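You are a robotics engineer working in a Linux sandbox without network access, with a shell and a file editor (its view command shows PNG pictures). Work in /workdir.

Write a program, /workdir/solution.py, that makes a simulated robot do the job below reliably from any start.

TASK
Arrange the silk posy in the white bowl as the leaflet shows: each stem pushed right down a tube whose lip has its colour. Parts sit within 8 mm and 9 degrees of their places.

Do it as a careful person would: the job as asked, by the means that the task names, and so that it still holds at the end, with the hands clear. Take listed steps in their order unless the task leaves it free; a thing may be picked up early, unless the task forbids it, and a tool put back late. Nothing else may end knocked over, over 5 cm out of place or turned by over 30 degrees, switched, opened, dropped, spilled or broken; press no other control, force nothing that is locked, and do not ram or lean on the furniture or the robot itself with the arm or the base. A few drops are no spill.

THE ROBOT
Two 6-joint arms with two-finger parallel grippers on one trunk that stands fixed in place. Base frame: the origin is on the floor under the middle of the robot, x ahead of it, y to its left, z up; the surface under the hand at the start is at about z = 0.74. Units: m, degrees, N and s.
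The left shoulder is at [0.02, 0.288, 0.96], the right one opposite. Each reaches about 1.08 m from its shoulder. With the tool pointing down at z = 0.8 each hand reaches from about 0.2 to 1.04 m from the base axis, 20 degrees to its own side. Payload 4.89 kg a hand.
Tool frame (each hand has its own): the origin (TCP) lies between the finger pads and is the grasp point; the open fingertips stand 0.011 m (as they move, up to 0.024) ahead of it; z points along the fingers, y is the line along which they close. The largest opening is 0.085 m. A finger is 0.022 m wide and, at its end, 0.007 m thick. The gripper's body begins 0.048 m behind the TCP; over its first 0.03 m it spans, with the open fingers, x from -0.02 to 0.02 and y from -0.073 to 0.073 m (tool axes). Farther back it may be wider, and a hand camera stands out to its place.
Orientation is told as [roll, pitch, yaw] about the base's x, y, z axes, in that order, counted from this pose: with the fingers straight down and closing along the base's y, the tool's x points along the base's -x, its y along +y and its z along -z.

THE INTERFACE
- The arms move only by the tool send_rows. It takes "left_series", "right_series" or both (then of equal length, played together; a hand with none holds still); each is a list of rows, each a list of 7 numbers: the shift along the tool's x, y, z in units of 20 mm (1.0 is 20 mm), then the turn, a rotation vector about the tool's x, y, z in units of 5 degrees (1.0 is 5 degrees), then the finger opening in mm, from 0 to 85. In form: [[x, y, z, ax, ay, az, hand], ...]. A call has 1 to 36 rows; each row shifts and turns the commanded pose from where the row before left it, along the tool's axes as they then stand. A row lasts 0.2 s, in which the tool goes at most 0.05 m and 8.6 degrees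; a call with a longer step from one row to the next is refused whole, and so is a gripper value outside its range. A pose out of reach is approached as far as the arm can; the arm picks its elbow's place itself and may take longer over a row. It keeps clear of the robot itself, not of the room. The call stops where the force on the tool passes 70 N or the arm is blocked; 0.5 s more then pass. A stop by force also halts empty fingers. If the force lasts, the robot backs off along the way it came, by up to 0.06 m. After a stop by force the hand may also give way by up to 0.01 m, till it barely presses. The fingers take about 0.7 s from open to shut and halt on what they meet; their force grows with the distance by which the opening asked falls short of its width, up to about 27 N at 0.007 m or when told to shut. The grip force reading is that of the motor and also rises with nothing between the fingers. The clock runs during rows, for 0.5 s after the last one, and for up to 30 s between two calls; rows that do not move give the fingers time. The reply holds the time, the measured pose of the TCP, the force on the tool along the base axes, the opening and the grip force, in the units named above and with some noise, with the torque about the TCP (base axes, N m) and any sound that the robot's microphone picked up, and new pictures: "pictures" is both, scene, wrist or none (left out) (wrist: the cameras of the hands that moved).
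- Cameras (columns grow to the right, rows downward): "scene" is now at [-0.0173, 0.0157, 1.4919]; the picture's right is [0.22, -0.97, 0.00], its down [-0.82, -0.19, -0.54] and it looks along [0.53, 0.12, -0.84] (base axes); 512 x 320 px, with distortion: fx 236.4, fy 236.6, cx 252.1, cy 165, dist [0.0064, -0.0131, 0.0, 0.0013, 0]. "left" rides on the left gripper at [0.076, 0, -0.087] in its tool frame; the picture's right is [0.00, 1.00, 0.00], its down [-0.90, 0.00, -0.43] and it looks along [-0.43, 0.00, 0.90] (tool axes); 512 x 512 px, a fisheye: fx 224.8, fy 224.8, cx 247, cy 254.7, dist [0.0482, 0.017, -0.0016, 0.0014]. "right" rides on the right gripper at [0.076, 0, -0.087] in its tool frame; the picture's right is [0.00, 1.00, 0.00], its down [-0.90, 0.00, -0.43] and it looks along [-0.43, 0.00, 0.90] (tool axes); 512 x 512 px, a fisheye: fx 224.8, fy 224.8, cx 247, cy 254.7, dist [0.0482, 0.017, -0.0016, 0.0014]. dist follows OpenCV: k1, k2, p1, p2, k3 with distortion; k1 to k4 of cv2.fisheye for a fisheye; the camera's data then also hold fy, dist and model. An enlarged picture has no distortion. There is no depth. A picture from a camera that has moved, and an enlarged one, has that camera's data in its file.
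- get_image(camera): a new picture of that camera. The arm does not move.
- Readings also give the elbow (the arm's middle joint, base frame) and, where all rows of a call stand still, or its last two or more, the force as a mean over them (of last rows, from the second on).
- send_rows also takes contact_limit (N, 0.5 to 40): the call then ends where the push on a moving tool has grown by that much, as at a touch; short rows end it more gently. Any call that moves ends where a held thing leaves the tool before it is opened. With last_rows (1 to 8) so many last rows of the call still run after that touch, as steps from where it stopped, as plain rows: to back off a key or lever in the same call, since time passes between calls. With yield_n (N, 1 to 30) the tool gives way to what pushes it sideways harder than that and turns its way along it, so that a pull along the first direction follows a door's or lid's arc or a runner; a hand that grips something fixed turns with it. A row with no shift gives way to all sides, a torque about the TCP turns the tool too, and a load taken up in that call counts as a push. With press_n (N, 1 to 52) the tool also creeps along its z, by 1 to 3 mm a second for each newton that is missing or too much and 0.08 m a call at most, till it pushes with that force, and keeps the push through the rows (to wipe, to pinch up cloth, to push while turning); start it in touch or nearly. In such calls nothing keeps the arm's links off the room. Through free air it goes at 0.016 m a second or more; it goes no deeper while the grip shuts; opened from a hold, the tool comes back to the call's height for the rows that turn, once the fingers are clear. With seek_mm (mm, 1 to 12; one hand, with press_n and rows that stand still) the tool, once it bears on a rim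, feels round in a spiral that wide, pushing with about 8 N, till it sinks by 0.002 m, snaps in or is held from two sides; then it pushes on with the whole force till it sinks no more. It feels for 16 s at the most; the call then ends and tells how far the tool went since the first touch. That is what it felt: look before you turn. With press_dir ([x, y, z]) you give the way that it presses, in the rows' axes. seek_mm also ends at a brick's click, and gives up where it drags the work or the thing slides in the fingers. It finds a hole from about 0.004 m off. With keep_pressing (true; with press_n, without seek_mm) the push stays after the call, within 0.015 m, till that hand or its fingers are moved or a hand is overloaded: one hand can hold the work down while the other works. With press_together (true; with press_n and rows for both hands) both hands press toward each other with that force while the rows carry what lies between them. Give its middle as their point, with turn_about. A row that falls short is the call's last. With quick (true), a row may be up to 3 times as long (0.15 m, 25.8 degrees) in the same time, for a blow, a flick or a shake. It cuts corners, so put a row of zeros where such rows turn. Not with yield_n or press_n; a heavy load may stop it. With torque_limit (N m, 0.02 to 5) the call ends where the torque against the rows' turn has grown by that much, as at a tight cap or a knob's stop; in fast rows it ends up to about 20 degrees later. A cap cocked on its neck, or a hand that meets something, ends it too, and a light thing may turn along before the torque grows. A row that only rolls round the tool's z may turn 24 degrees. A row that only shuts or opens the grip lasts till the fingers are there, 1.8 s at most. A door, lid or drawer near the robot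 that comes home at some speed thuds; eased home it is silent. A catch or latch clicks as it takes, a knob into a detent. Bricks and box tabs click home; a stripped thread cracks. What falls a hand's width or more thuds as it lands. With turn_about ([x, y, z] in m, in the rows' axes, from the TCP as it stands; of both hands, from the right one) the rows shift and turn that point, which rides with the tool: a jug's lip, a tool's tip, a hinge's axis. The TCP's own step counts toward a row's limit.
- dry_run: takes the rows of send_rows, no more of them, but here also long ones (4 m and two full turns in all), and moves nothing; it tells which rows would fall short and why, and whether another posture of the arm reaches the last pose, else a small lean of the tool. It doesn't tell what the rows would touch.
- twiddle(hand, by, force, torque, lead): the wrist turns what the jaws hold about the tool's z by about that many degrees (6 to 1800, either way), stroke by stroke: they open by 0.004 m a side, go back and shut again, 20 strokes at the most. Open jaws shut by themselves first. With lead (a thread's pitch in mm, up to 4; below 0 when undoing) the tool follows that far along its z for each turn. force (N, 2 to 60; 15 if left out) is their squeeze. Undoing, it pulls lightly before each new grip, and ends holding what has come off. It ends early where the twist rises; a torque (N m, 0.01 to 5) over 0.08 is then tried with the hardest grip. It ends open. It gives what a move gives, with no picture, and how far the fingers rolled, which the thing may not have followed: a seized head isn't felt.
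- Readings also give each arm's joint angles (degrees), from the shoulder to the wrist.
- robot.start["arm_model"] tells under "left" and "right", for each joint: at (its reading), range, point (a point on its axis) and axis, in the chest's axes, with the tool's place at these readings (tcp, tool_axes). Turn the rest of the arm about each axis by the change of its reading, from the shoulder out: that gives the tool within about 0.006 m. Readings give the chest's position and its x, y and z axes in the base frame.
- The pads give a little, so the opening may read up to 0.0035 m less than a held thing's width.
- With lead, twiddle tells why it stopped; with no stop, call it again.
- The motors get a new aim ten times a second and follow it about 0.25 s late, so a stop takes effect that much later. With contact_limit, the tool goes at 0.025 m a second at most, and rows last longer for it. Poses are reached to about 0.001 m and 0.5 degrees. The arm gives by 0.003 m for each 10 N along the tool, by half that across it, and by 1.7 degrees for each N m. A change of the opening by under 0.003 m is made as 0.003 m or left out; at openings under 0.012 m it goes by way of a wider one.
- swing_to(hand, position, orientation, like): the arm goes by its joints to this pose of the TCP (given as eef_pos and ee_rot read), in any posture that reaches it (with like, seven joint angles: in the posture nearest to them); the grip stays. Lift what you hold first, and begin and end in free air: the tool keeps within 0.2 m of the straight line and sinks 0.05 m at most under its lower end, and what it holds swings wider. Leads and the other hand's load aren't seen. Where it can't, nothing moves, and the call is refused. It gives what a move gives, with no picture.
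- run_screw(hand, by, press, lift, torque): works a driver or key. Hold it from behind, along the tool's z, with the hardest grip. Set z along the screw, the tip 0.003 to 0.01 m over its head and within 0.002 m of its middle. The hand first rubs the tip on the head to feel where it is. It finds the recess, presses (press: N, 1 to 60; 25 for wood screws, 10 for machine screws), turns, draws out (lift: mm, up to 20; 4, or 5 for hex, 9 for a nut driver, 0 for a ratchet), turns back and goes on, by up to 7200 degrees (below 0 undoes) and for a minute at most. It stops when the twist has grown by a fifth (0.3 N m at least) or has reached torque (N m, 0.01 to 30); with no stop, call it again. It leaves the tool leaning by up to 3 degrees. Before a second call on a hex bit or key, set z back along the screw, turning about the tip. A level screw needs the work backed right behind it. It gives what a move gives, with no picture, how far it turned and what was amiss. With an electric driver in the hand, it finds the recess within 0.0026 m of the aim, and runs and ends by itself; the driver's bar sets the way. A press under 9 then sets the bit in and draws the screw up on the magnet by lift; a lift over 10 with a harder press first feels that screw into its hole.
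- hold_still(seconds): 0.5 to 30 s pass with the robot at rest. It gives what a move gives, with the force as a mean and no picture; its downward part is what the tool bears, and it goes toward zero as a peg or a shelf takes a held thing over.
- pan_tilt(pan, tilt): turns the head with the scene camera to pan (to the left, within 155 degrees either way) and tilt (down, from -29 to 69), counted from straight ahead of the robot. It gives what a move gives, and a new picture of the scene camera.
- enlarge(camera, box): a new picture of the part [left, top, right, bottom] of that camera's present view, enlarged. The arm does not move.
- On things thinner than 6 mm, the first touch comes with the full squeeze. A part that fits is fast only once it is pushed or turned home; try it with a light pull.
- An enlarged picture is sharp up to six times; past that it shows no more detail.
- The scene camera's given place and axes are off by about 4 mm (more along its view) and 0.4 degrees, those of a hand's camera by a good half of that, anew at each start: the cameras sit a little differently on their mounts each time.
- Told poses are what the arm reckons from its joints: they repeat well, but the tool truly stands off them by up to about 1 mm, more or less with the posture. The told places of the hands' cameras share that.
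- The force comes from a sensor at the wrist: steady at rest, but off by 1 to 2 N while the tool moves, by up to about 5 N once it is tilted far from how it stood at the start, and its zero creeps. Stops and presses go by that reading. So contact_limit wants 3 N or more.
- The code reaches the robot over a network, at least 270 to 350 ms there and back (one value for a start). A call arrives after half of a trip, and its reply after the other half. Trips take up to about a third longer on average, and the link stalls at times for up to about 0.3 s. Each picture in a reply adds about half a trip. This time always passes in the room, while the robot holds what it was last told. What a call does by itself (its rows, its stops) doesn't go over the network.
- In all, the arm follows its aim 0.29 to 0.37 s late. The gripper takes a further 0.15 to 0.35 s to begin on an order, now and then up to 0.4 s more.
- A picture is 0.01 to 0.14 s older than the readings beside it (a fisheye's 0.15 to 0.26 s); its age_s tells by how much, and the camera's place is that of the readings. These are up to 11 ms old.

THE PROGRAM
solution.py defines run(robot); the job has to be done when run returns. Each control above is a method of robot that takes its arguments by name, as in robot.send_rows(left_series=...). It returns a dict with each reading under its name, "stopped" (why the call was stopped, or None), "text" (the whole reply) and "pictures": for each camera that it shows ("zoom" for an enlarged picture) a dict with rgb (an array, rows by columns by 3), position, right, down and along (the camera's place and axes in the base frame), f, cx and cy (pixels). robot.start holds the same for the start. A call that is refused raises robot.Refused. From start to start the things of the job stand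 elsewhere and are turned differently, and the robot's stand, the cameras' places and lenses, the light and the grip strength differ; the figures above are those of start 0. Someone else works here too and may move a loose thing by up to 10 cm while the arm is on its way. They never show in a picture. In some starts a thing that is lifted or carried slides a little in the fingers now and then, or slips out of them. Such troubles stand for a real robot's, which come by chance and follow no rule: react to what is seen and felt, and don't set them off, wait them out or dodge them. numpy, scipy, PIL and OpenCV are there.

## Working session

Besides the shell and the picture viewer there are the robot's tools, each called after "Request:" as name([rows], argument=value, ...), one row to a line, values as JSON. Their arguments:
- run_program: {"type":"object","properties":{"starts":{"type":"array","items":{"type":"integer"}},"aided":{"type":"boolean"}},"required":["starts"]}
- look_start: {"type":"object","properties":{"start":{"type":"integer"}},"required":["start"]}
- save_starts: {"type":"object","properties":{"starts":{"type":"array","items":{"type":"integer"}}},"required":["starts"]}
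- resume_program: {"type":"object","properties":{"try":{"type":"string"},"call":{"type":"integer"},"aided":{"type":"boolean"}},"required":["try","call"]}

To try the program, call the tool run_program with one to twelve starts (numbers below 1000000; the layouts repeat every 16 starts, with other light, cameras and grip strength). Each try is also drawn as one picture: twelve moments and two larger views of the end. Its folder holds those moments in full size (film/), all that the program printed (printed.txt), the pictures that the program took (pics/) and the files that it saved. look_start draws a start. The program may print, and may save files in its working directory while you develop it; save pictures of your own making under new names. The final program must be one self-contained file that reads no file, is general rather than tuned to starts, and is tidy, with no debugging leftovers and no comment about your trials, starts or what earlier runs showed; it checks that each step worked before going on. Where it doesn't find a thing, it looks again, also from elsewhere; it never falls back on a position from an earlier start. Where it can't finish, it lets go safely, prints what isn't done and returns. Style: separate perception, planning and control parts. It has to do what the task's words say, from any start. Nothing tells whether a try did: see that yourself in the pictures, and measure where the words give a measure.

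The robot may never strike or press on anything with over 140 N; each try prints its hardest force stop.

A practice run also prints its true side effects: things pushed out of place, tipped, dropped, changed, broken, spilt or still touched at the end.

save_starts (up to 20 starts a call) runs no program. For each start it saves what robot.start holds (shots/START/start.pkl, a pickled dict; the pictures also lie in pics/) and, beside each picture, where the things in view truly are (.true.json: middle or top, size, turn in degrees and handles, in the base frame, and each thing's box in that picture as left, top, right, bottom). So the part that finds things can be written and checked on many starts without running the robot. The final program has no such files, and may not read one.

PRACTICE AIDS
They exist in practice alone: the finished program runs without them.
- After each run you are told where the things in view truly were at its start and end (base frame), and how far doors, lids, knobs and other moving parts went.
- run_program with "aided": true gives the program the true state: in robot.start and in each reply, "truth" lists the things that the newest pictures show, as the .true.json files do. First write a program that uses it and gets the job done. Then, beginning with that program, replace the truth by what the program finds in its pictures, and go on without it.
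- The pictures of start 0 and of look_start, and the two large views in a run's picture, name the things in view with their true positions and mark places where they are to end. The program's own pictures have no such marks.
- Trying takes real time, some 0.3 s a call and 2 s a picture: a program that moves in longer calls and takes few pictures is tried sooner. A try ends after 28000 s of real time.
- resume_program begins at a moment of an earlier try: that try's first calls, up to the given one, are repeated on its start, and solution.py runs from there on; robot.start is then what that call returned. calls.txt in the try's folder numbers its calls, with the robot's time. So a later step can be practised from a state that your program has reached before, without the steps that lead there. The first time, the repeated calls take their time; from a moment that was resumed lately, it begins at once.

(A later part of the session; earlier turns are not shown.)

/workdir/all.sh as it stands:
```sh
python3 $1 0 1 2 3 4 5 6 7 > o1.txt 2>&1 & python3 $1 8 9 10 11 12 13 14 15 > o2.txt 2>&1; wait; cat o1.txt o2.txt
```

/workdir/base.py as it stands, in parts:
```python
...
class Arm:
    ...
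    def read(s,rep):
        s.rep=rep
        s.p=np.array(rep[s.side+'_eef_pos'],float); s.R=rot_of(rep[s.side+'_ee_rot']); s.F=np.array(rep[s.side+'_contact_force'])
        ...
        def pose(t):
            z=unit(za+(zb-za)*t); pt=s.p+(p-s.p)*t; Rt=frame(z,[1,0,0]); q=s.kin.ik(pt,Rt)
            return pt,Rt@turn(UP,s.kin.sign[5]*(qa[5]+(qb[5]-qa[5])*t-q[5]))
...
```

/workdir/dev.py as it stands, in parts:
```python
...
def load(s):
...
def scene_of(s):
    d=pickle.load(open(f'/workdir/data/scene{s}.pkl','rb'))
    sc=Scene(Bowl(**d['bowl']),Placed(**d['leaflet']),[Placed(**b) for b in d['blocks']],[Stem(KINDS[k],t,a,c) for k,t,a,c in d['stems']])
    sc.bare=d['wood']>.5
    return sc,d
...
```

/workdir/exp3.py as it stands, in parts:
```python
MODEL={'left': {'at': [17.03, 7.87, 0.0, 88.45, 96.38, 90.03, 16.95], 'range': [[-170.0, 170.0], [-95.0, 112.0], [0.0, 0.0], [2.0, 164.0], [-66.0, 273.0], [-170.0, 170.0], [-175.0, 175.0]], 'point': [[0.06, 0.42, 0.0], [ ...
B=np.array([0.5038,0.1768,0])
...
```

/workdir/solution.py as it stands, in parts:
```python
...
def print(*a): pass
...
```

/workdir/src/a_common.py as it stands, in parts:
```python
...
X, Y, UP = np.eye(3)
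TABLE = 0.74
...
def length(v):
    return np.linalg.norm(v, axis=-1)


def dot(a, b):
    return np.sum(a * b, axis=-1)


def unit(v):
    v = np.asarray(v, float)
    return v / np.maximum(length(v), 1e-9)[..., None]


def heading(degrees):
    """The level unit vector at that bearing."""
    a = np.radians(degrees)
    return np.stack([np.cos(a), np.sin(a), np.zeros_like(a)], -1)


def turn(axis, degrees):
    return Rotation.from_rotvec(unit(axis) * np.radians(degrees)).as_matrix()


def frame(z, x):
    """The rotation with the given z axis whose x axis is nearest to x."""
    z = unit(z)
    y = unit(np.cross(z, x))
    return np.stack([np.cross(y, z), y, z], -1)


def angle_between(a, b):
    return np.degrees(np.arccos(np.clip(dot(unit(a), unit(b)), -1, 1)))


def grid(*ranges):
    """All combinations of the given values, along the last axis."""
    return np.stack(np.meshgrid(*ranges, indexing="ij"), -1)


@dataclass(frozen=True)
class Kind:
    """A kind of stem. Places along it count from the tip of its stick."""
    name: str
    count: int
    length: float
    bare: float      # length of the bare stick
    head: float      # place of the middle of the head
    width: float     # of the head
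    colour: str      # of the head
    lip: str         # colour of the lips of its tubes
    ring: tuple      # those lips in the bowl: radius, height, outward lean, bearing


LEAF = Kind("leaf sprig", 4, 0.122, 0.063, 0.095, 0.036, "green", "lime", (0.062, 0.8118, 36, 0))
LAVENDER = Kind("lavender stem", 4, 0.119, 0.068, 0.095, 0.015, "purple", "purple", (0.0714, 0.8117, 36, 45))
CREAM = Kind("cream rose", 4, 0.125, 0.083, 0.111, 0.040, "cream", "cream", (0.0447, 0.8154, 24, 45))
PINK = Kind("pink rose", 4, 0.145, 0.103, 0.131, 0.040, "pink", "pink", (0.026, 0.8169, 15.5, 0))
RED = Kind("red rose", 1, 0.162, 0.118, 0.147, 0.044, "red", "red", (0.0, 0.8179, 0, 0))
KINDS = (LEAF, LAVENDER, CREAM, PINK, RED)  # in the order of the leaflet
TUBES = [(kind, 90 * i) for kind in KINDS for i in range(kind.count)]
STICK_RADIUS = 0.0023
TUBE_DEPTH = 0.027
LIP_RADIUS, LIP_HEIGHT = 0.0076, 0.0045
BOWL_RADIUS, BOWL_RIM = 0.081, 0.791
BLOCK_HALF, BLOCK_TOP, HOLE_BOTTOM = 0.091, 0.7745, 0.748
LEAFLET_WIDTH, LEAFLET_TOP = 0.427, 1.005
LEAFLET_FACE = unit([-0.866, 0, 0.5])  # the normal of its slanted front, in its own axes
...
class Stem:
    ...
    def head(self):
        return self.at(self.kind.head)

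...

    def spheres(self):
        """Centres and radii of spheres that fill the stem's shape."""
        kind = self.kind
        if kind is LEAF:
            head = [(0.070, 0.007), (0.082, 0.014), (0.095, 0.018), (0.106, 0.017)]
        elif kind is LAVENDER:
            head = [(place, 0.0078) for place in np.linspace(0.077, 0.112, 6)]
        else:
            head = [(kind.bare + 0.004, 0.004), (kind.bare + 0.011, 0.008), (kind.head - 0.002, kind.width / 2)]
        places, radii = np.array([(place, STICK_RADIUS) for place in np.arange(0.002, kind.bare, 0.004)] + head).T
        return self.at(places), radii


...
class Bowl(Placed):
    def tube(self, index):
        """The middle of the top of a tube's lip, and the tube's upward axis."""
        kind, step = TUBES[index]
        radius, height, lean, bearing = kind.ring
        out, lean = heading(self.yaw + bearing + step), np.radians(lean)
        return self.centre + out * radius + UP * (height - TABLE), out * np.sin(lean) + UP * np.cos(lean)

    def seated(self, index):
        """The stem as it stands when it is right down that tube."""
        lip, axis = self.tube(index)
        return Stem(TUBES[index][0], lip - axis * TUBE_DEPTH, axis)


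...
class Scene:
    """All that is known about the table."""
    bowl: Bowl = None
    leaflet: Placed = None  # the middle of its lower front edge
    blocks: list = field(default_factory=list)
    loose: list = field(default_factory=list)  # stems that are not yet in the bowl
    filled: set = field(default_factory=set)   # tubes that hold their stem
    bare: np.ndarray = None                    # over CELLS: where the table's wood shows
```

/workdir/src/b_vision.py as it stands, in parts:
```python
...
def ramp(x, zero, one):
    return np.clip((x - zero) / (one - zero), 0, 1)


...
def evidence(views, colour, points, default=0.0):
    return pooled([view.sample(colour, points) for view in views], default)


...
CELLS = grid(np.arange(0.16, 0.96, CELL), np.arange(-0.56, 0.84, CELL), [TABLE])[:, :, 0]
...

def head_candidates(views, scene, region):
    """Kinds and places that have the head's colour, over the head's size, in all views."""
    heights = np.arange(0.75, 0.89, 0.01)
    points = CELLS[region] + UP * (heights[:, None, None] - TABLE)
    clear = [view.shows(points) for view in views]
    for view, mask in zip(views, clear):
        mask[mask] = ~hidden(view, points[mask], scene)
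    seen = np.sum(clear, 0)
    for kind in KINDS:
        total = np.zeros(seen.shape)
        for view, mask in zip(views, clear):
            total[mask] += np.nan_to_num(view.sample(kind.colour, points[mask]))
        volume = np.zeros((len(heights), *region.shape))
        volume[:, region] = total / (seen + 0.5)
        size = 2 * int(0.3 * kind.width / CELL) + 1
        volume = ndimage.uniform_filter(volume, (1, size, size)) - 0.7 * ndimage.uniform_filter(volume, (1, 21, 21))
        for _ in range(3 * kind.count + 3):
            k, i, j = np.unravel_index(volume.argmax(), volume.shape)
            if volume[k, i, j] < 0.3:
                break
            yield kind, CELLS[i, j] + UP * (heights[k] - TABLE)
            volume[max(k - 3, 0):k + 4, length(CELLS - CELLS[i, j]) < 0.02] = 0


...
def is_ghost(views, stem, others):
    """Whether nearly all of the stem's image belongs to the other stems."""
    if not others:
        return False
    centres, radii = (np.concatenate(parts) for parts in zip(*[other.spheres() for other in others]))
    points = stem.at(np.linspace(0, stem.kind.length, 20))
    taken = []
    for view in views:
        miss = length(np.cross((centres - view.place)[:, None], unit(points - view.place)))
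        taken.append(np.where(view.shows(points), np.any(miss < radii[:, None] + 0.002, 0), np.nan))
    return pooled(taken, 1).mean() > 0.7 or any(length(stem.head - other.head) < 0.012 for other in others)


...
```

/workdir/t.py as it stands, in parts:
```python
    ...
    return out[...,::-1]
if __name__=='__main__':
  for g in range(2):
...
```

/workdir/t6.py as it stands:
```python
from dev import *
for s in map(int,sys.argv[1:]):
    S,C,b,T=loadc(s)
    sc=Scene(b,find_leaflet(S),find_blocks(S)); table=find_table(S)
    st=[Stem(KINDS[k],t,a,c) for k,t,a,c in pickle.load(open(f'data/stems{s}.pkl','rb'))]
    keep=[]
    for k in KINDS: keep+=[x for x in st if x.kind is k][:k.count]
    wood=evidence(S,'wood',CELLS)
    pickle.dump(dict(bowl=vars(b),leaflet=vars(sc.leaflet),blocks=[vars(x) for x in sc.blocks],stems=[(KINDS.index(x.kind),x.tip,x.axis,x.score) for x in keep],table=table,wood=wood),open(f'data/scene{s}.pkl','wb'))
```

View /workdir/v/a.png

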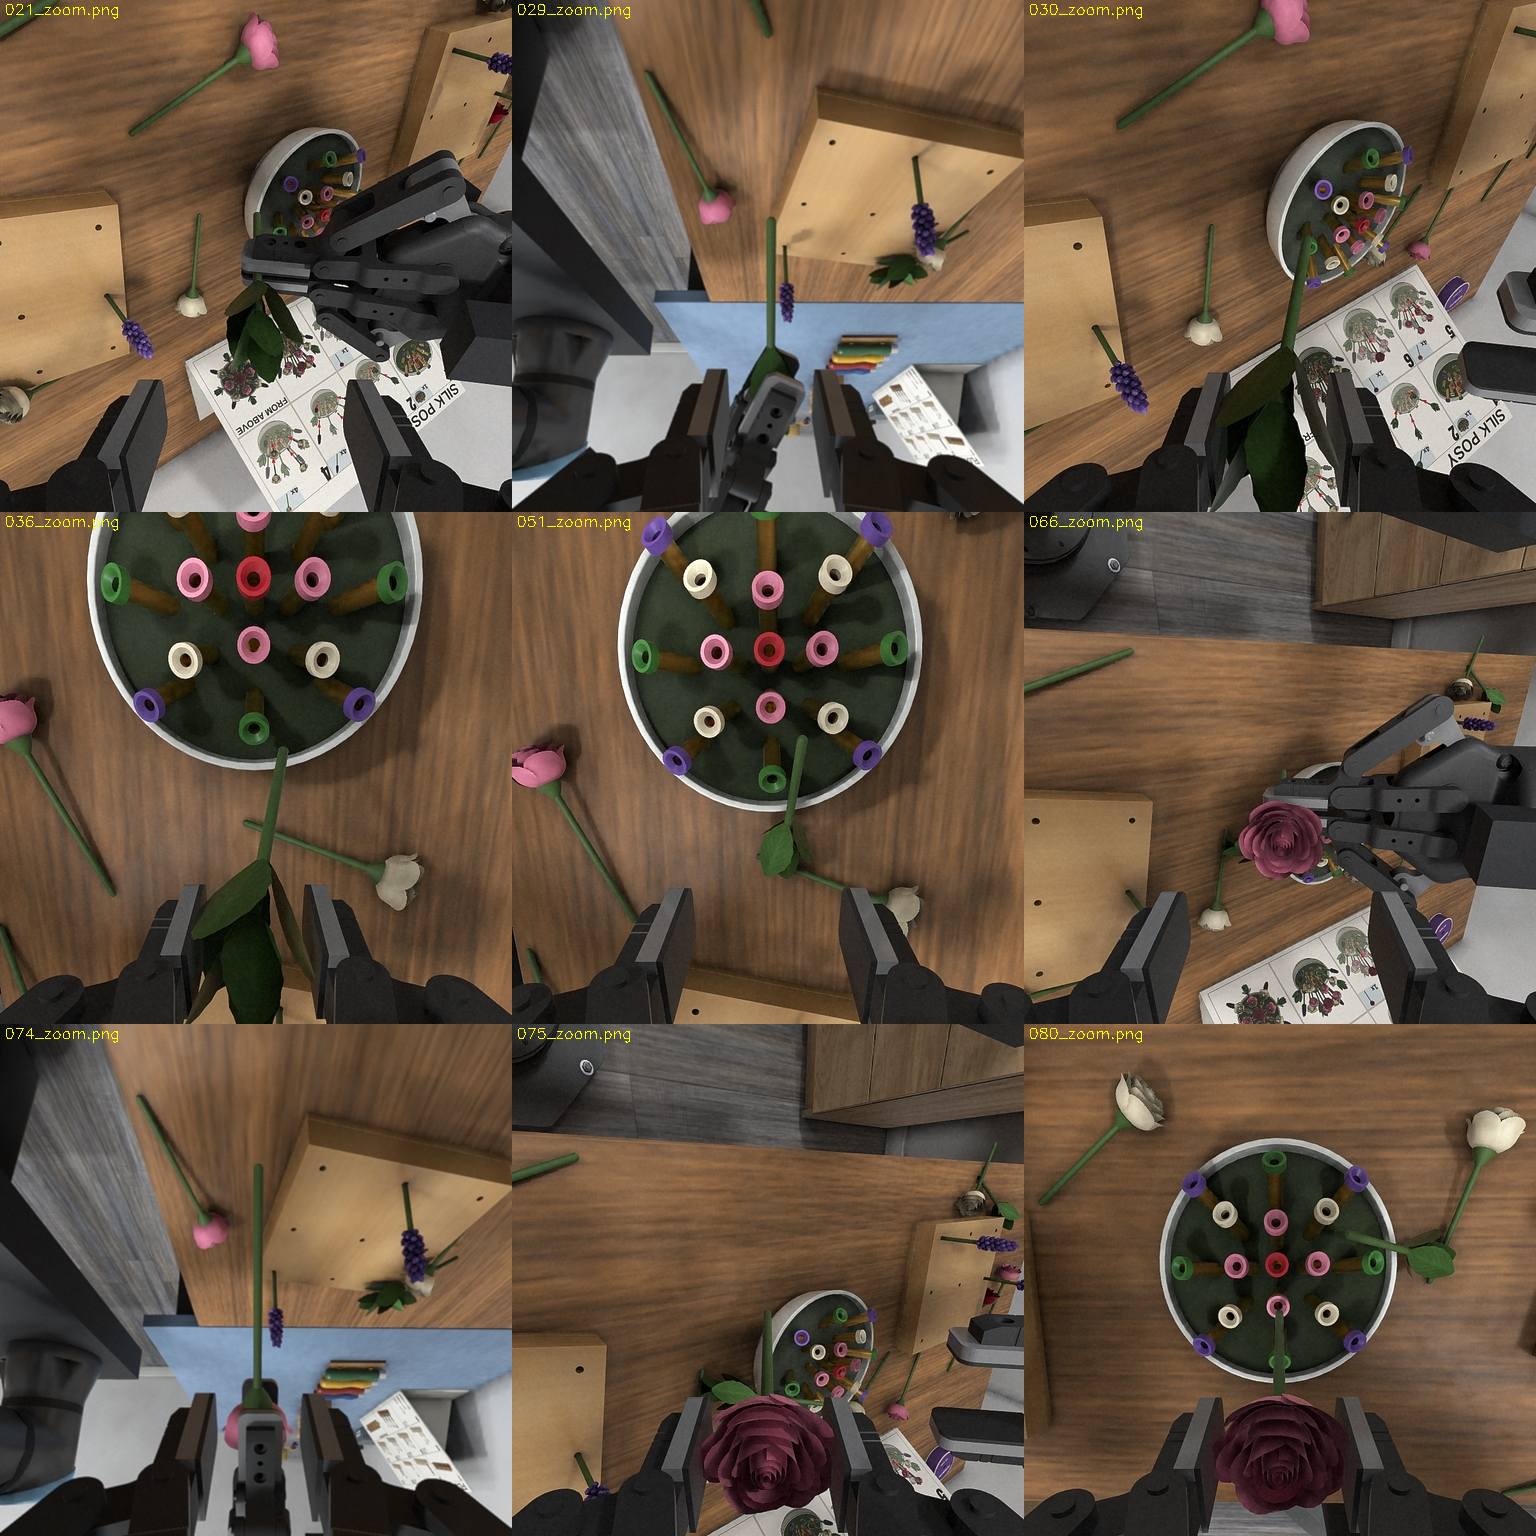

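```bash
cd /workdir && python3 - <<'EOF'
p='src/a_common.py'; s=open(p).read()
s=s.replace('''@dataclass(frozen=True)
class Kind:''','''def pose(axes, place):
    """A pose is a 4 by 4 matrix. Most functions here also take whole stacks of them."""
    result = np.zeros(np.broadcast_shapes(np.shape(axes)[:-2], np.shape(place)[:-1]) + (4, 4))
    result[..., :3, :3], result[..., :3, 3], result[..., 3, 3] = axes, place, 1
    return result


def carried(poses, points):
    """Points that are given in the poses' own axes, in the base frame."""
    return points @ np.swapaxes(poses[..., :3, :3], -1, -2) + poses[..., None, :3, 3]


def within(poses, points):
    """Points of the base frame, in the poses' own axes."""
    return (points - poses[..., None, :3, 3]) @ poses[..., :3, :3]


def shifted(poses, shift):
    return pose(poses[..., :3, :3], poses[..., :3, 3] + shift)


def backed(poses, distance):
    """The tool's poses drawn back along its fingers."""
    return shifted(poses, -distance * poses[..., :3, 2])


def tilt(poses):
    return angle_between(poses[..., :3, 2], -UP)


def box_distance(points, low, high):
    outside = np.maximum(low - points, points - high)
    return length(np.maximum(outside, 0)) + np.minimum(outside.max(-1), 0)


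def hand_boxes(gap):
    """The lowest and highest corners of boxes round the hand's parts, in the tool's axes."""
    h = gap * 500
    finger = np.array([[[-11, h, 18.5], [11, h + 7, 24.5]],
                       [[-11, h, -12.5], [11, h + 12.5, 18.5]],
                       [[-15, h - 1, -31], [15, h + 30, -11.5]]])
    body = [[[-22, -h - 45, -48], [22, h + 45, -31]],
            [[-24, -73, -95], [24, 73, -48]],
            [[-42, -42, -135], [42, 42, -90]],
            [[30, -20, -125], [100, 20, -75]],
            [[-61, -21, -126], [-28, 21, -75]]]
    return np.concatenate([finger, np.sort(finger * [1, -1, 1], 1), body]) / 1000


@dataclass(frozen=True)
class Kind:''')
s=s.replace('''    ring: tuple      # those lips in the bowl: radius, height, outward lean, bearing
''','''    ring: tuple      # those lips in the bowl: radius, height, outward lean, bearing
    slant: float     # between the stem and the fingers that hold its head
''')
s=s.replace('(0.062, 0.8118, 36, 0))','(0.062, 0.8118, 36, 0), 30)').replace('(0.0714, 0.8117, 36, 45))','(0.0714, 0.8117, 36, 45), 30)').replace('(0.0447, 0.8154, 24, 45))','(0.0447, 0.8154, 24, 45), 20)').replace('(0.026, 0.8169, 15.5, 0))','(0.026, 0.8169, 15.5, 0), 15)').replace('(0.0, 0.8179, 0, 0))','(0.0, 0.8179, 0, 0), 12)')
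s=s.replace('TUBE_DEPTH = 0.027','TUBE_DEPTH = 0.030')
s=s.replace('''    def spheres(self):''','''    def moved(self, by):
        """The stem after the motion that a pose stands for."""
        return replace(self, tip=carried(by, self.tip[None])[0], axis=by[:3, :3] @ self.axis)

    def spheres(self):''')
s=s.replace('''@dataclass
class Placed:''','''def spheres_of(stems):
    parts = [stem.spheres() for stem in stems] + [(np.zeros((0, 3)), np.zeros(0))]
    return tuple(np.concatenate(part) for part in zip(*parts))


@dataclass
class Placed:''')
s=s.replace('''    bare: np.ndarray = None                    # over CELLS: where the table's wood shows
''','''    table: np.ndarray = None                   # the cells of the table top
    clutter: np.ndarray = None                 # places where other things stand on it

    def posy(self, tubes=()):
        """The stems in the bowl, once those tubes are filled as well."""
        return [self.bowl.seated(index) for index in sorted(self.filled.union(tubes))]

    def free_tubes(self, kind):
        return [index for index, tube in enumerate(TUBES) if tube[0] is kind and index not in self.filled]
''')
open(p,'w').write(s)
p='src/b_vision.py'; s=open(p).read()
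s=s.replace('''    centres, radii = (np.concatenate(parts) for parts in zip(*[other.spheres() for other in others]))
''','''    centres, radii = spheres_of(others)
''')
s=s.replace('''def head_candidates(''','''def find_clutter(views, scene):
    """Places at the back of the table where something bigger than a flower stands."""
    behind = ndimage.binary_erosion(scene.table.any(0), iterations=5) & (CELLS[..., 0] > scene.bowl.x + 0.16)
    if scene.leaflet:
        behind &= np.abs(scene.leaflet.local(CELLS)[..., 1]) > LEAFLET_WIDTH / 2 + 0.06
    covered = behind & (evidence(views, "wood", CELLS, 1.0) < 0.25)
    return CELLS[::5, ::5][ndimage.binary_opening(covered, np.ones((9, 13)), border_value=1)[::5, ::5]]


def head_candidates(''')
open(p,'w').write(s)
EOF
cat > src/c_planning.py <<'EOF'


# =============================================================================
# Planning
# =============================================================================

CAMERA_PLACE = np.array([0.076, 0, -0.087])  # in the tool's axes
CAMERA_SIGHT = unit([-0.12, 0, 1])           # where it sees well past the fingers
APPROACH = 0.07                              # from so far back the hand comes straight on
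WIDE = 0.085                                 # the largest opening
ROLLS = np.arange(0, 360, 10)


class Kinematics:
    """The joint angles and the links of one arm, for poses of its tool."""

    def __init__(self, model, chest):
        moving = [0, 1, 3, 4, 5, 6]
        points, axes, self.readings, self.limits = (np.array(model[k])[moving] for k in ("point", "axis", "at", "range"))
        tool = pose(np.array(model["tool_axes"]).T, model["tcp"] + chest)
        points, fingers, side = points + chest, tool[:3, 2], axes[1]
        self.base = points[0]
        self.upper, self.fore = length(np.cross(np.diff(points[1:4], axis=0), side))
        self.hand = (tool[:3, 3] - points[4]) @ fingers
        wrist = tool[:3, 3] - self.hand * fingers
        self.link, self.offset = length(wrist - points[4]), (wrist - self.base) @ side
        self.signs = np.sign(dot(axes, np.array([UP, side, side, side, np.cross(fingers, side), fingers])))
        self.zero = self.solve(tool)[0]

    def solve(self, poses):
        """The arm's angles, and the places of its elbow, the end of its forearm and its wrist joints."""
        x, y, z, place = np.moveaxis(poses[..., :3, :], -1, 0)
        wrist = place - self.hand * z - self.base
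        bearing = np.arctan2(wrist[..., 1], wrist[..., 0]) - np.arcsin(np.clip(self.offset / length(wrist[..., :2]), -1, 1))
        out = heading(np.degrees(bearing))
        side = np.cross(UP, out)
        link = unit(np.cross(z, side))
        end = wrist - self.link * link - self.offset * side
        bend = np.arccos(np.clip((dot(end, end) - self.upper ** 2 - self.fore ** 2) / (2 * self.upper * self.fore), -1, 1))
        lean = (np.arctan2(dot(end, out), end[..., 2])
                - np.arctan2(self.fore * np.sin(bend), self.upper + self.fore * np.cos(bend)))
        angles = [bearing, lean, bend, np.pi / 2 - np.arctan2(link[..., 2], dot(link, out)) - lean - bend,
                  np.arcsin(np.clip(dot(z, side), -1, 1)), np.arctan2(dot(y, link), -dot(x, link))]
        elbow = self.upper * (out * np.sin(lean)[..., None] + UP * np.cos(lean)[..., None])
        return np.degrees(np.stack(angles, -1)), self.base + np.stack([elbow, end, end + self.offset * side, wrist], -2)

    def joints(self, poses):
        joints = self.readings + self.signs * (self.solve(poses)[0] - self.zero)
        joints[..., 5] = (joints[..., 5] + 180) % 360 - 180
        return joints

    def slack(self, poses):
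        """By about how many degrees the arm keeps off its limits and its singular postures."""
        angles, places = self.solve(poses)
        joints = self.joints(poses)
        return np.min([np.minimum(joints - self.limits[:, 0], self.limits[:, 1] - joints).min(-1) - 4,
                       angles[..., 2] - 20, 68 - np.abs(angles[..., 4]),
                       400 * (length((places[..., 3, :] - self.base)[..., :2]) - 0.18)], 0)

    def strain(self, poses):
        """The cost of a pose for the arm."""
        slack = self.slack(poses)
        return np.where(slack > 0, ramp(slack, 15, 0) ** 2 + (tilt(poses) / 45) ** 2, np.inf)

    def spheres(self, poses):
        """Spheres round the forearm and the wrist."""
        elbow, end, link, wrist = np.moveaxis(self.solve(poses)[1], -2, 0)
        centres = [end + (elbow - end) * share for share in (0, 0.2, 0.4, 0.6, 0.8, 1)] + [link, wrist]
        centres += [backed(poses, distance)[..., :3, 3] for distance in (0.15, 0.19)]
        return np.stack(centres, -2), np.array([0.07] * 8 + [0.05] * 2)

    def between(self, start, goal, stride=0.04):
        """Poses on a straight way, with the last joint turning evenly inside its range."""
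        first, last = self.joints(np.array([start, goal]))[:, 5]
        count = int(length(goal[:3, 3] - start[:3, 3]) / stride) + 1
        while True:
            share = np.linspace(0, 1, count + 1)
            blend = start + (goal - start) * share[:, None, None]
            poses = pose(frame(blend[:, :3, 2], X + 0.3 * UP), blend[:, :3, 3])
            roll = self.signs[5] * (first + (last - first) * share - self.joints(poses)[:, 5])
            poses = poses @ pose(turn(UP, roll[:, None]), np.zeros(3))
            largest = np.degrees(Rotation.from_matrix((np.linalg.inv(poses[:-1]) @ poses[1:])[:, :3, :3]).magnitude().max())
            if largest < 8 or count > 90:
                return poses
            count = int(count * largest / 8) + 1


def hand_points(gap):
    """Points all over the outside of the hand, in the tool's axes."""
    points = []
    for low, high in hand_boxes(gap):
        counts = np.ceil((high - low) / (0.011 if high[2] > 0 else 0.027)).astype(int) + 1
        box = grid(*map(np.linspace, low, high, counts)).reshape(-1, 3)
        points.append(box[box_distance(box, low, high) > -1e-6])
    return np.vstack(points)


class Obstacles:
    """The fixed things of a scene together with some stems, and with another arm if one is given."""

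    def __init__(self, scene, stems=(), arm=None, solid=True):
        self.scene, self.solid = scene, solid
        parts = [spheres_of(stems)]
        if solid and scene.clutter is not None:
            parts.append((scene.clutter + 0.04 * UP, np.full(len(scene.clutter), 0.03)))
        if arm:
            points = carried(arm.pose, hand_points(arm.gap))
            parts += [arm.kinematics.spheres(arm.pose), (points, np.full(len(points), 0.004))]
            parts += [spheres_of([arm.held.moved(arm.pose)] if arm.held else [])]
        self.centres, self.radii = (np.concatenate(part) for part in zip(*parts))

    def solid_distance(self, points):
        if not self.solid:
            return np.ones(points.shape[:-1])
        scene, height = self.scene, points[..., 2]
        distances = [height - TABLE, points[..., 0] - np.where(height < 1.1, 0.17, 0)]
        for block in scene.blocks:
            top = np.array([BLOCK_HALF, BLOCK_HALF, BLOCK_TOP - TABLE])
            distances.append(box_distance(block.local(points), -top, top))
        if scene.leaflet:
            local = scene.leaflet.local(points)
            distances.append(np.max([local @ LEAFLET_FACE, np.abs(local[..., 1]) - LEAFLET_WIDTH / 2, height - LEAFLET_TOP], 0))
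        if scene.bowl:
            radius = length((points - scene.bowl.centre)[..., :2])
            flare = np.interp(height, [TABLE, 0.755, 0.775, BOWL_RIM], [0.058, 0.072, 0.08, BOWL_RADIUS])
            distances.append(np.maximum(radius - flare, height - 0.819))
        return np.min(distances, 0)

    def near(self, points, reach):
        low, high = points.reshape(-1, 3).min(0), points.reshape(-1, 3).max(0)
        keep = box_distance(self.centres, low, high) < reach + self.radii
        return self.centres[keep], self.radii[keep]

    def room_for_spheres(self, centres, radii):
        """The least distance from each set of spheres to the obstacles."""
        others, sizes = self.near(centres, 0.06 + radii.max())
        apart = (length(centres[..., None, :] - others) - sizes).min(-1, initial=1)
        return (np.minimum(self.solid_distance(centres), apart) - radii).min(-1)

    def room_for_hand(self, poses, gap, approach=0.0):
        """The least distance from the hand to the obstacles, also while it comes on from behind."""
        points = carried(poses, hand_points(gap))
        centres, radii = self.near(points, 0.03 + approach)
        local, room = within(poses, centres), self.solid_distance(points).min(-1)
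        for low, high in hand_boxes(gap):
            room = np.minimum(room, (box_distance(local, low - approach * UP, high) - radii).min(-1, initial=1))
        return room

    def room_for_arm(self, arm, poses, gap, approach=0.0):
        links = self.room_for_spheres(*arm.kinematics.spheres(poses))
        return np.minimum(self.room_for_hand(poses, gap, approach), links - 0.005)


def crowding(room, least, enough):
    """The cost of a clearance: nothing where it is enough, 4 at the least that will do."""
    return np.where(room >= least, 4 * ramp(room, enough, least) ** 2, np.inf)


def cheapest(costs, surcharge, batch=100):
    """The index and the cost of the best choice. Surcharges are dear to compute, so they are asked
    for only while they can still matter."""
    order, best = np.argsort(costs), (None, np.inf)
    for start in range(0, np.isfinite(costs).sum(), batch):
        part = order[start:start + batch]
        if costs[part[0]] >= best[1]:
            break
        totals = costs[part] + surcharge(part)
        if totals.min() < best[1]:
            best = part[totals.argmin()], totals.min()
    return best


# ----- ways and viewpoints ---------------------------------------------------

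def plan_way(arm, goal, obstacles):
    """The corners of a free way to the goal, or None."""
    def room(poses):
        result = obstacles.room_for_arm(arm, poses, arm.gap)
        if arm.held:
            centres, radii = arm.held.spheres()
            result = np.minimum(result, obstacles.room_for_spheres(carried(poses, centres), radii))
        return result

    def raised(end, height):
        return shifted(end, UP * max(height - end[2, 3], 0))

    def cost(corners):
        poses = np.vstack([arm.kinematics.between(a, b, 0.025) for a, b in zip([arm.pose] + corners, corners)])
        if arm.kinematics.slack(poses).min() < min(0, arm.kinematics.slack(arm.pose) - 2):
            return np.inf
        return 0.01 * len(poses) + 0.1 * len(corners) + crowding(room(poses).min(), min(0.008, at_ends - 0.003), at_ends)

    at_ends = min(room(np.array([arm.pose, goal])).min(), 0.035)
    best = cost([goal]), [goal]
    for height, detour in product((0.95, 1.03, 1.12, 1.2), ([], [arm.rest])):
        if best[0] < 1.2:
            break
        corners = [raised(end, height) for end in [arm.pose] + detour + [goal]] + [goal]
        corners = [b for a, b in zip([arm.pose] + corners, corners) if not np.allclose(a, b)] or [goal]
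        best = min(best, (cost(corners), corners), key=lambda way: way[0])
    return best[1] if np.isfinite(best[0]) else None


def plan_viewpoint(arm, target, sight, obstacles, distances=(0.22, 0.27, 0.33)):
    """A pose from which the arm's camera looks at the target in that direction, or None."""
    axes = frame(sight, heading(ROLLS[::2])) @ frame(CAMERA_SIGHT, X).T
    poses = np.vstack([pose(axes, target - sight * distance - axes @ CAMERA_PLACE) for distance in distances])
    roll = np.abs(arm.kinematics.joints(poses)[:, 5] - arm.kinematics.joints(arm.pose)[5])
    costs = arm.kinematics.strain(poses) + roll / 150 + np.repeat(distances, len(axes)) * 15
    index, _ = cheapest(costs, lambda part: crowding(obstacles.room_for_arm(arm, poses[part], WIDE), 0.02, 0.04), 20)
    return None if index is None else poses[index]


# ----- gripping a stem -------------------------------------------------------

@dataclass
class Grip:
    """How a hand is to take a stem."""
    stem: Stem
    pose: np.ndarray
    gap: float               # the opening with which it comes
    by_head: bool
    cost: float = 0.0
    lift: np.ndarray = None  # the direction in which it leaves


def hold(kind, place, slant, depth):
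    """A stem in the tool's axes: the fingers hold it at that place, at that depth and at that angle."""
    to_tip = X * np.sin(np.radians(slant)) + UP * np.cos(np.radians(slant))
    return Stem(kind, UP * depth + to_tip * place, -to_tip)


def head_hold(kind, slant=None):
    return hold(kind, kind.head, kind.slant if slant is None else slant, 0.005)


def tool_poses(held, stem, rolls=ROLLS):
    """The poses of the tool, rolled about the stem, in which what it holds lies where the stem does."""
    level = np.cross(stem.axis, UP + 0.001 * X)
    return pose(frame(stem.axis, level) @ turn(UP, np.asarray(rolls)[..., None]), stem.tip) @ np.linalg.inv(
        pose(frame(held.axis, Y), held.tip))


def grip_choices(kind):
    """All holds of a kind of stem, each with its opening, whether it is by the head, and its cost."""
    for slant, spare in product((12, 15, 20, 30, 45, 60, 72, 82, 98, -20, -45, -60, -82, -98), (0.02, 0.009)):
        cost = abs(slant - kind.slant) / 12 + (spare < 0.02) * 1.5
        yield head_hold(kind, slant), kind.width + spare, True, cost
    best = kind.head - (0.05 if kind is LEAF else 0.06)
    for place, slant, depth, gap in product(np.arange(best % 0.01 + 0.01, kind.bare - 0.009, 0.01),
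                                            (58, 70, 82, 94, 106, -58, -70, -82, -94, -106),
                                            (0.013, 0.0155, 0.018, 0.0205), (0.02, 0.014, 0.01)):
        beside_head = (kind.head - place) * np.sin(np.radians(abs(slant))) - kind.width / 2
        if beside_head > 0.012:
            cost = (((place - best) / 0.025) ** 2 + 3 * (place > kind.head - 0.042) + 0.4 * (slant < 0)
                    + ((depth - 0.013) / 0.008) ** 2 + ((0.02 - gap) / 0.008) ** 2)
            yield hold(kind, place, slant, depth), gap, False, cost


class GripTable:
    """The holds of one kind as arrays, to try them all at once."""

    def __init__(self, kind):
        holds, *columns = zip(*grip_choices(kind))
        along_x = Stem(kind, np.zeros(3), X)
        self.poses = np.linalg.inv(self.frame_of(along_x)) @ np.vstack([tool_poses(held, along_x) for held in holds])
        self.gaps, self.by_head, self.costs = (np.repeat(column, len(ROLLS)) for column in columns)

    @staticmethod
    def frame_of(stem):
        return pose(frame(stem.axis, np.cross(stem.axis, UP + 0.001 * X)), stem.tip)


GRIP_TABLES = {kind: GripTable(kind) for kind in KINDS}


def plan_lift(arm, grip, fixed, loose):
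    """The direction in which the stem comes away most freely, and the cost of that."""
    steps = np.concatenate([np.arange(0, 0.03, 0.003), np.arange(0.03, 0.101, 0.014)])
    centres, radii = grip.stem.spheres()
    ways = [grip.stem.axis] if grip.stem.is_upright else [UP] + [
        unit(UP + slope * heading(bearing)) for slope in (0.45, 1.1) for bearing in range(0, 360, 30)]

    def cost(index):
        shifts = steps[:, None] * ways[index]
        poses, total = shifted(grip.pose, shifts), 0
        for obstacles, weight in ((fixed, 2500), (loose, 1200)):
            for room in (obstacles.room_for_spheres(centres + shifts[:, None], radii),
                         obstacles.room_for_hand(poses, grip.gap)):
                total += weight * max(min(room[0], 0.003) - room.min() - 0.0005, 0)
        return total + (np.inf if arm.kinematics.slack(poses[-1]) < -2 else 0)

    index, total = cheapest(angle_between(np.array(ways), ways[0]) / 40, lambda part: [cost(i) for i in part], 1)
    return ways[index or 0], total


def plan_grip(arm, stem, scene, neighbours, tubes=()):
    """The best grip of a loose stem among its neighbours, once those tubes are filled too; or None."""
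    table = GRIP_TABLES[stem.kind]
    poses = table.frame_of(stem) @ table.poses
    lowest = (poses[:, 2, 3] + 0.0245 * poses[:, 2, 2] - 0.011 * np.abs(poses[:, 2, 0])
              - (table.gaps / 2 + 0.007) * np.abs(poses[:, 2, 1]))
    keep = (tilt(poses) < 55) & (lowest > TABLE + 0.0015)
    poses, gaps, by_head = poses[keep], table.gaps[keep], table.by_head[keep]
    costs = table.costs[keep] + arm.kinematics.strain(poses) + (tilt(poses) / 45) ** 2
    costs[arm.kinematics.slack(backed(poses, APPROACH)) < 0] = np.inf
    fixed = Obstacles(scene, scene.posy(tubes) + [other for other in neighbours if other.is_upright])
    loose = Obstacles(scene, neighbours, solid=False)

    def surcharge(part):
        result = np.zeros(len(part))
        for gap in set(gaps[part]):
            same = poses[part][gaps[part] == gap]
            firm, soft = fixed.room_for_arm(arm, same, gap, APPROACH), loose.room_for_hand(same, gap, APPROACH)
            result[gaps[part] == gap] = crowding(firm, 0.001, 0.0035) + 800 * np.maximum(0.003 - soft, 0)
        return result

    index, cost = cheapest(costs, surcharge)
    if index is None:
        return None
    grip = Grip(stem, poses[index], gaps[index], by_head[index])
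    grip.lift, lifting = plan_lift(arm, grip, fixed, loose)
    grip.cost = cost + lifting
    return grip if np.isfinite(grip.cost) else None
EOF
cat >> dev.py <<'EOF'
class FakeArm:
    def __init__(s,st,side):
        s.side=side; s.kinematics=Kinematics(st['arm_model'][side],np.array(st['chest position'])); s.gap=.085; s.held=None
        s.rest=pose(frame(-UP,-X),[.45,.62 if side=='left' else -.55,1.08]); s.pose=s.rest
def arms_of(s):
    st=pickle.load(open(f'/workdir/shots/{s}/start.pkl','rb')); return [FakeArm(st,k) for k in ('left','right')]
EOF
sed -i 's/    sc.bare=d\[.wood.\]>.5/    sc.table=d["table"]; sc.clutter=d.get("clutter")/' dev.py
sed -i "s/    wood=evidence(S,'wood',CELLS)/    wood=evidence(S,'wood',CELLS); sc.table=table/; s/table=table,wood=wood/table=table,wood=wood,clutter=find_clutter(S,sc)/" t6.py
cat > t8.py <<'EOF'
from dev import *
def desc(g):
    h=g.stem.moved(np.linalg.inv(g.pose)); sl=np.degrees(np.arctan2(-h.axis[0],-h.axis[2])); pl=-h.tip[0]/h.axis[0]; d=h.tip[2]+pl*h.axis[2]
    return f'{"H" if g.by_head else "s"} cost {g.cost:.1f} pl {pl*1000:.0f} sl {sl:.0f} d {d*1000:.1f} gap {g.gap*1000:.0f} tilt {tilt(g.pose):.0f} lift {angle_between(g.lift,UP):.0f}'
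if __name__=='__main__':
  for s in map(int,sys.argv[1:]):
    sc,d=scene_of(s); A=arms_of(s); t0=time.time(); costs=[]
    for st in sc.loose:
        k=KINDS.index(st.kind); tubes=[i for i,t in enumerate(TUBES) if KINDS.index(t[0])<=k and t[0] is not RED]
        nb=[o for o in sc.loose if o is not st and KINDS.index(o.kind)>=k]
        t1=time.time()
        gs=[(plan_grip(a,st,sc,nb,tubes),a.side) for a in A]; gs=[g for g in gs if g[0]]
        if not gs: print(s,st.kind.name,st.head.round(3),'NONE',round(time.time()-t1,1)); continue
        g,side=min(gs,key=lambda g:g[0].cost); costs.append(g.cost)
        if g.cost>3.5: print(s,st.kind.name,st.head.round(3),side,desc(g),round(time.time()-t1,1))
    print(s,'time',round(time.time()-t0),'median',np.median(costs).round(1),'clutter',len(sc.clutter))
EOF
export OMP_NUM_THREADS=1; bash all.sh t6.py; time bash all.sh t8.py
```

```text
0 leaf sprig [0.369 0.246 0.755] NONE 0.0
0 leaf sprig [0.371 0.594 0.756] NONE 0.0
0 leaf sprig [ 0.59  -0.285  0.757] right s cost 13.7 pl 45 sl 58 d 20.5 gap 14 tilt 24 lift 0 0.1
0 cream rose [0.353 0.485 0.758] NONE 0.1
0 time 4 median 0.8 clutter 217
1 leaf sprig [0.343 0.472 0.768] NONE 0.4
1 leaf sprig [0.318 0.096 0.758] NONE 0.1
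1 cream rose [0.296 0.545 0.758] left s cost 6.0 pl 71 sl 106 d 20.5 gap 20 tilt 22 lift 0 0.2
1 pink rose [0.607 0.004 0.76 ] NONE 1.1
1 time 3 median 0.8 clutter 217
2 cream rose [0.388 0.212 0.764] right H cost 4.4 pl 111 sl 72 d 5.0 gap 60 tilt 7 lift 0 0.7
2 cream rose [ 0.638 -0.088  0.763] left s cost 4.1 pl 21 sl -82 d 20.5 gap 20 tilt 3 lift 0 0.6
2 pink rose [0.53  0.281 0.761] left s cost 6.0 pl 61 sl 106 d 20.5 gap 20 tilt 24 lift 48 1.2
2 pink rose [ 0.605 -0.264  0.761] NONE 0.5
2 time 5 median 0.8 clutter 187
3 leaf sprig [ 0.337 -0.175  0.753] NONE 0.0
3 leaf sprig [0.393 0.277 0.76 ] left s cost 14.6 pl 45 sl 82 d 20.5 gap 20 tilt 10 lift 24 0.5
3 cream rose [0.458 0.216 0.763] left s cost 5.6 pl 31 sl 82 d 20.5 gap 20 tilt 3 lift 0 0.8
3 time 3 median 0.7 clutter 210
4 leaf sprig [0.375 0.297 0.757] right s cost 5.8 pl 45 sl 82 d 20.5 gap 10 tilt 20 lift 24 0.1
4 time 2 median 0.4 clutter 187
5 time 2 median 0.4 clutter 187
6 leaf sprig [0.297 0.573 0.754] NONE 0.0
6 cream rose [ 0.57  -0.241  0.762] left H cost 7.0 pl 111 sl 82 d 5.0 gap 60 tilt 3 lift 0 0.4
6 time 3 median 0.8 clutter 217
7 leaf sprig [ 0.348 -0.243  0.758] NONE 0.0
7 cream rose [0.322 0.491 0.755] NONE 0.1
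7 pink rose [0.476 0.176 0.759] NONE 1.2
7 time 6 median 0.6 clutter 211
8 cream rose [ 0.434 -0.283  0.763] NONE 0.2
8 time 2 median 0.6 clutter 187
9 cream rose [0.629 0.028 0.762] left s cost 6.0 pl 61 sl 82 d 20.5 gap 10 tilt 40 lift 24 0.7
9 time 2 median 0.8 clutter 211
10 leaf sprig [ 0.505 -0.018  0.759] NONE 0.1
10 cream rose [0.43  0.102 0.761] left s cost 4.6 pl 51 sl 94 d 20.5 gap 14 tilt 17 lift 0 0.3
10 pink rose [0.402 0.487 0.762] right s cost 4.9 pl 71 sl 82 d 20.5 gap 10 tilt 20 lift 0 0.6
10 time 3 median 0.7 clutter 187
11 leaf sprig [0.589 0.296 0.758] left s cost 5.5 pl 45 sl 82 d 20.5 gap 20 tilt 4 lift 0 0.0
11 pink rose [0.548 0.044 0.761] right s cost 6.3 pl 81 sl 106 d 20.5 gap 14 tilt 31 lift 24 1.6
11 time 4 median 0.8 clutter 211
12 leaf sprig [0.38 0.36 0.76] NONE 0.1
12 time 2 median 0.8 clutter 217
13 leaf sprig [0.444 0.557 0.76 ] left s cost 3.7 pl 45 sl 58 d 20.5 gap 20 tilt 19 lift 0 0.0
13 cream rose [0.421 0.    0.76 ] left s cost 4.3 pl 71 sl 82 d 15.5 gap 14 tilt 1 lift 0 0.4
13 time 3 median 0.5 clutter 216
14 leaf sprig [0.341 0.489 0.758] right s cost 21.3 pl 45 sl 58 d 20.5 gap 10 tilt 22 lift 24 0.1
14 leaf sprig [ 0.479 -0.05   0.76 ] NONE 0.1
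14 time 2 median 0.6 clutter 210
15 time 1 median 0.7 clutter 217
real	0m27.789s
user	0m46.964s
sys	0m0.395s
```

```bash
cd /workdir && export OMP_NUM_THREADS=1; cat > t9.py <<'EOF'
from dev import *
for k in KINDS:
    o=[]
    for s in range(16):
        sc,d=scene_of(s)
        o+=[f'{(x.tip[2]-TABLE)*1000:.0f}/{(x.head[2]-TABLE)*1000:.0f}' for x in sc.loose if x.kind is k and not x.is_upright]
    print(k.name,*o)
EOF
python3 t9.py
```

```text
leaf sprig 2/15 5/16 4/17 17/49 -1/16 4/28 6/19 1/18 2/19 5/16 2/21 2/16 -5/13 2/17 3/20 3/21 4/15 3/17 3/21 2/20 3/20 1/19 4/19 3/21 3/18 0/14 3/20 4/21 2/18 1/18 4/17 -4/22 1/17 3/22 3/21 2/20 1/18 3/22 2/19 2/20 5/18 1/23 3/19 1/17 2/17 3/18 -1/18 -0/20 3/10 -1/20 1/18 -1/20 -0/18 4/19 5/22 2/18 4/22 4/20 1/19 -1/19 2/22 1/16 0/19
lavender stem
cream rose -4/18 3/52 2/19 1/21 1/13 5/18 2/14 2/21 2/24 3/23 3/21 3/23 3/20 1/22 3/22 2/23 3/23 1/23 1/25 4/25 3/22 3/25 3/20 3/23 -4/21 0/22 2/22 14/52 4/15 26/53 3/21 2/23 4/24 2/20 4/22 -9/23 3/27 2/21 20/52 3/22 2/21 1/23 3/17 2/21 3/25 3/25 2/27 -1/25 2/19 2/20 3/25 1/25 4/20 4/20 19/23 4/23 4/23 3/23 4/20 2/22 4/23 1/24 0/23
pink rose 2/25 2/25 3/21 2/21 3/24 2/20 3/19 2/18 2/23 2/21 2/21 1/21 2/19 2/20 18/21 3/21 3/26 1/24 1/22 27/55 3/24 3/23 2/23 1/24 2/20 3/22 4/23 3/25 3/20 3/23 2/19 3/22 1/25 4/22 4/19 2/54 -1/19 3/23 3/22 2/21 3/21 3/22 2/53 25/55 3/22 3/20 3/21 3/26 5/24 2/19 2/29 0/24 2/22 1/27 3/22 4/27 2/16 1/19 1/24 -0/21 -0/19 2/21 2/26 1/26
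red rose 4/21 4/24 28/57 3/23 5/23 3/24 1/27 4/22 3/22 4/24 2/24 2/33 2/21 5/24 9/27 1/19
```

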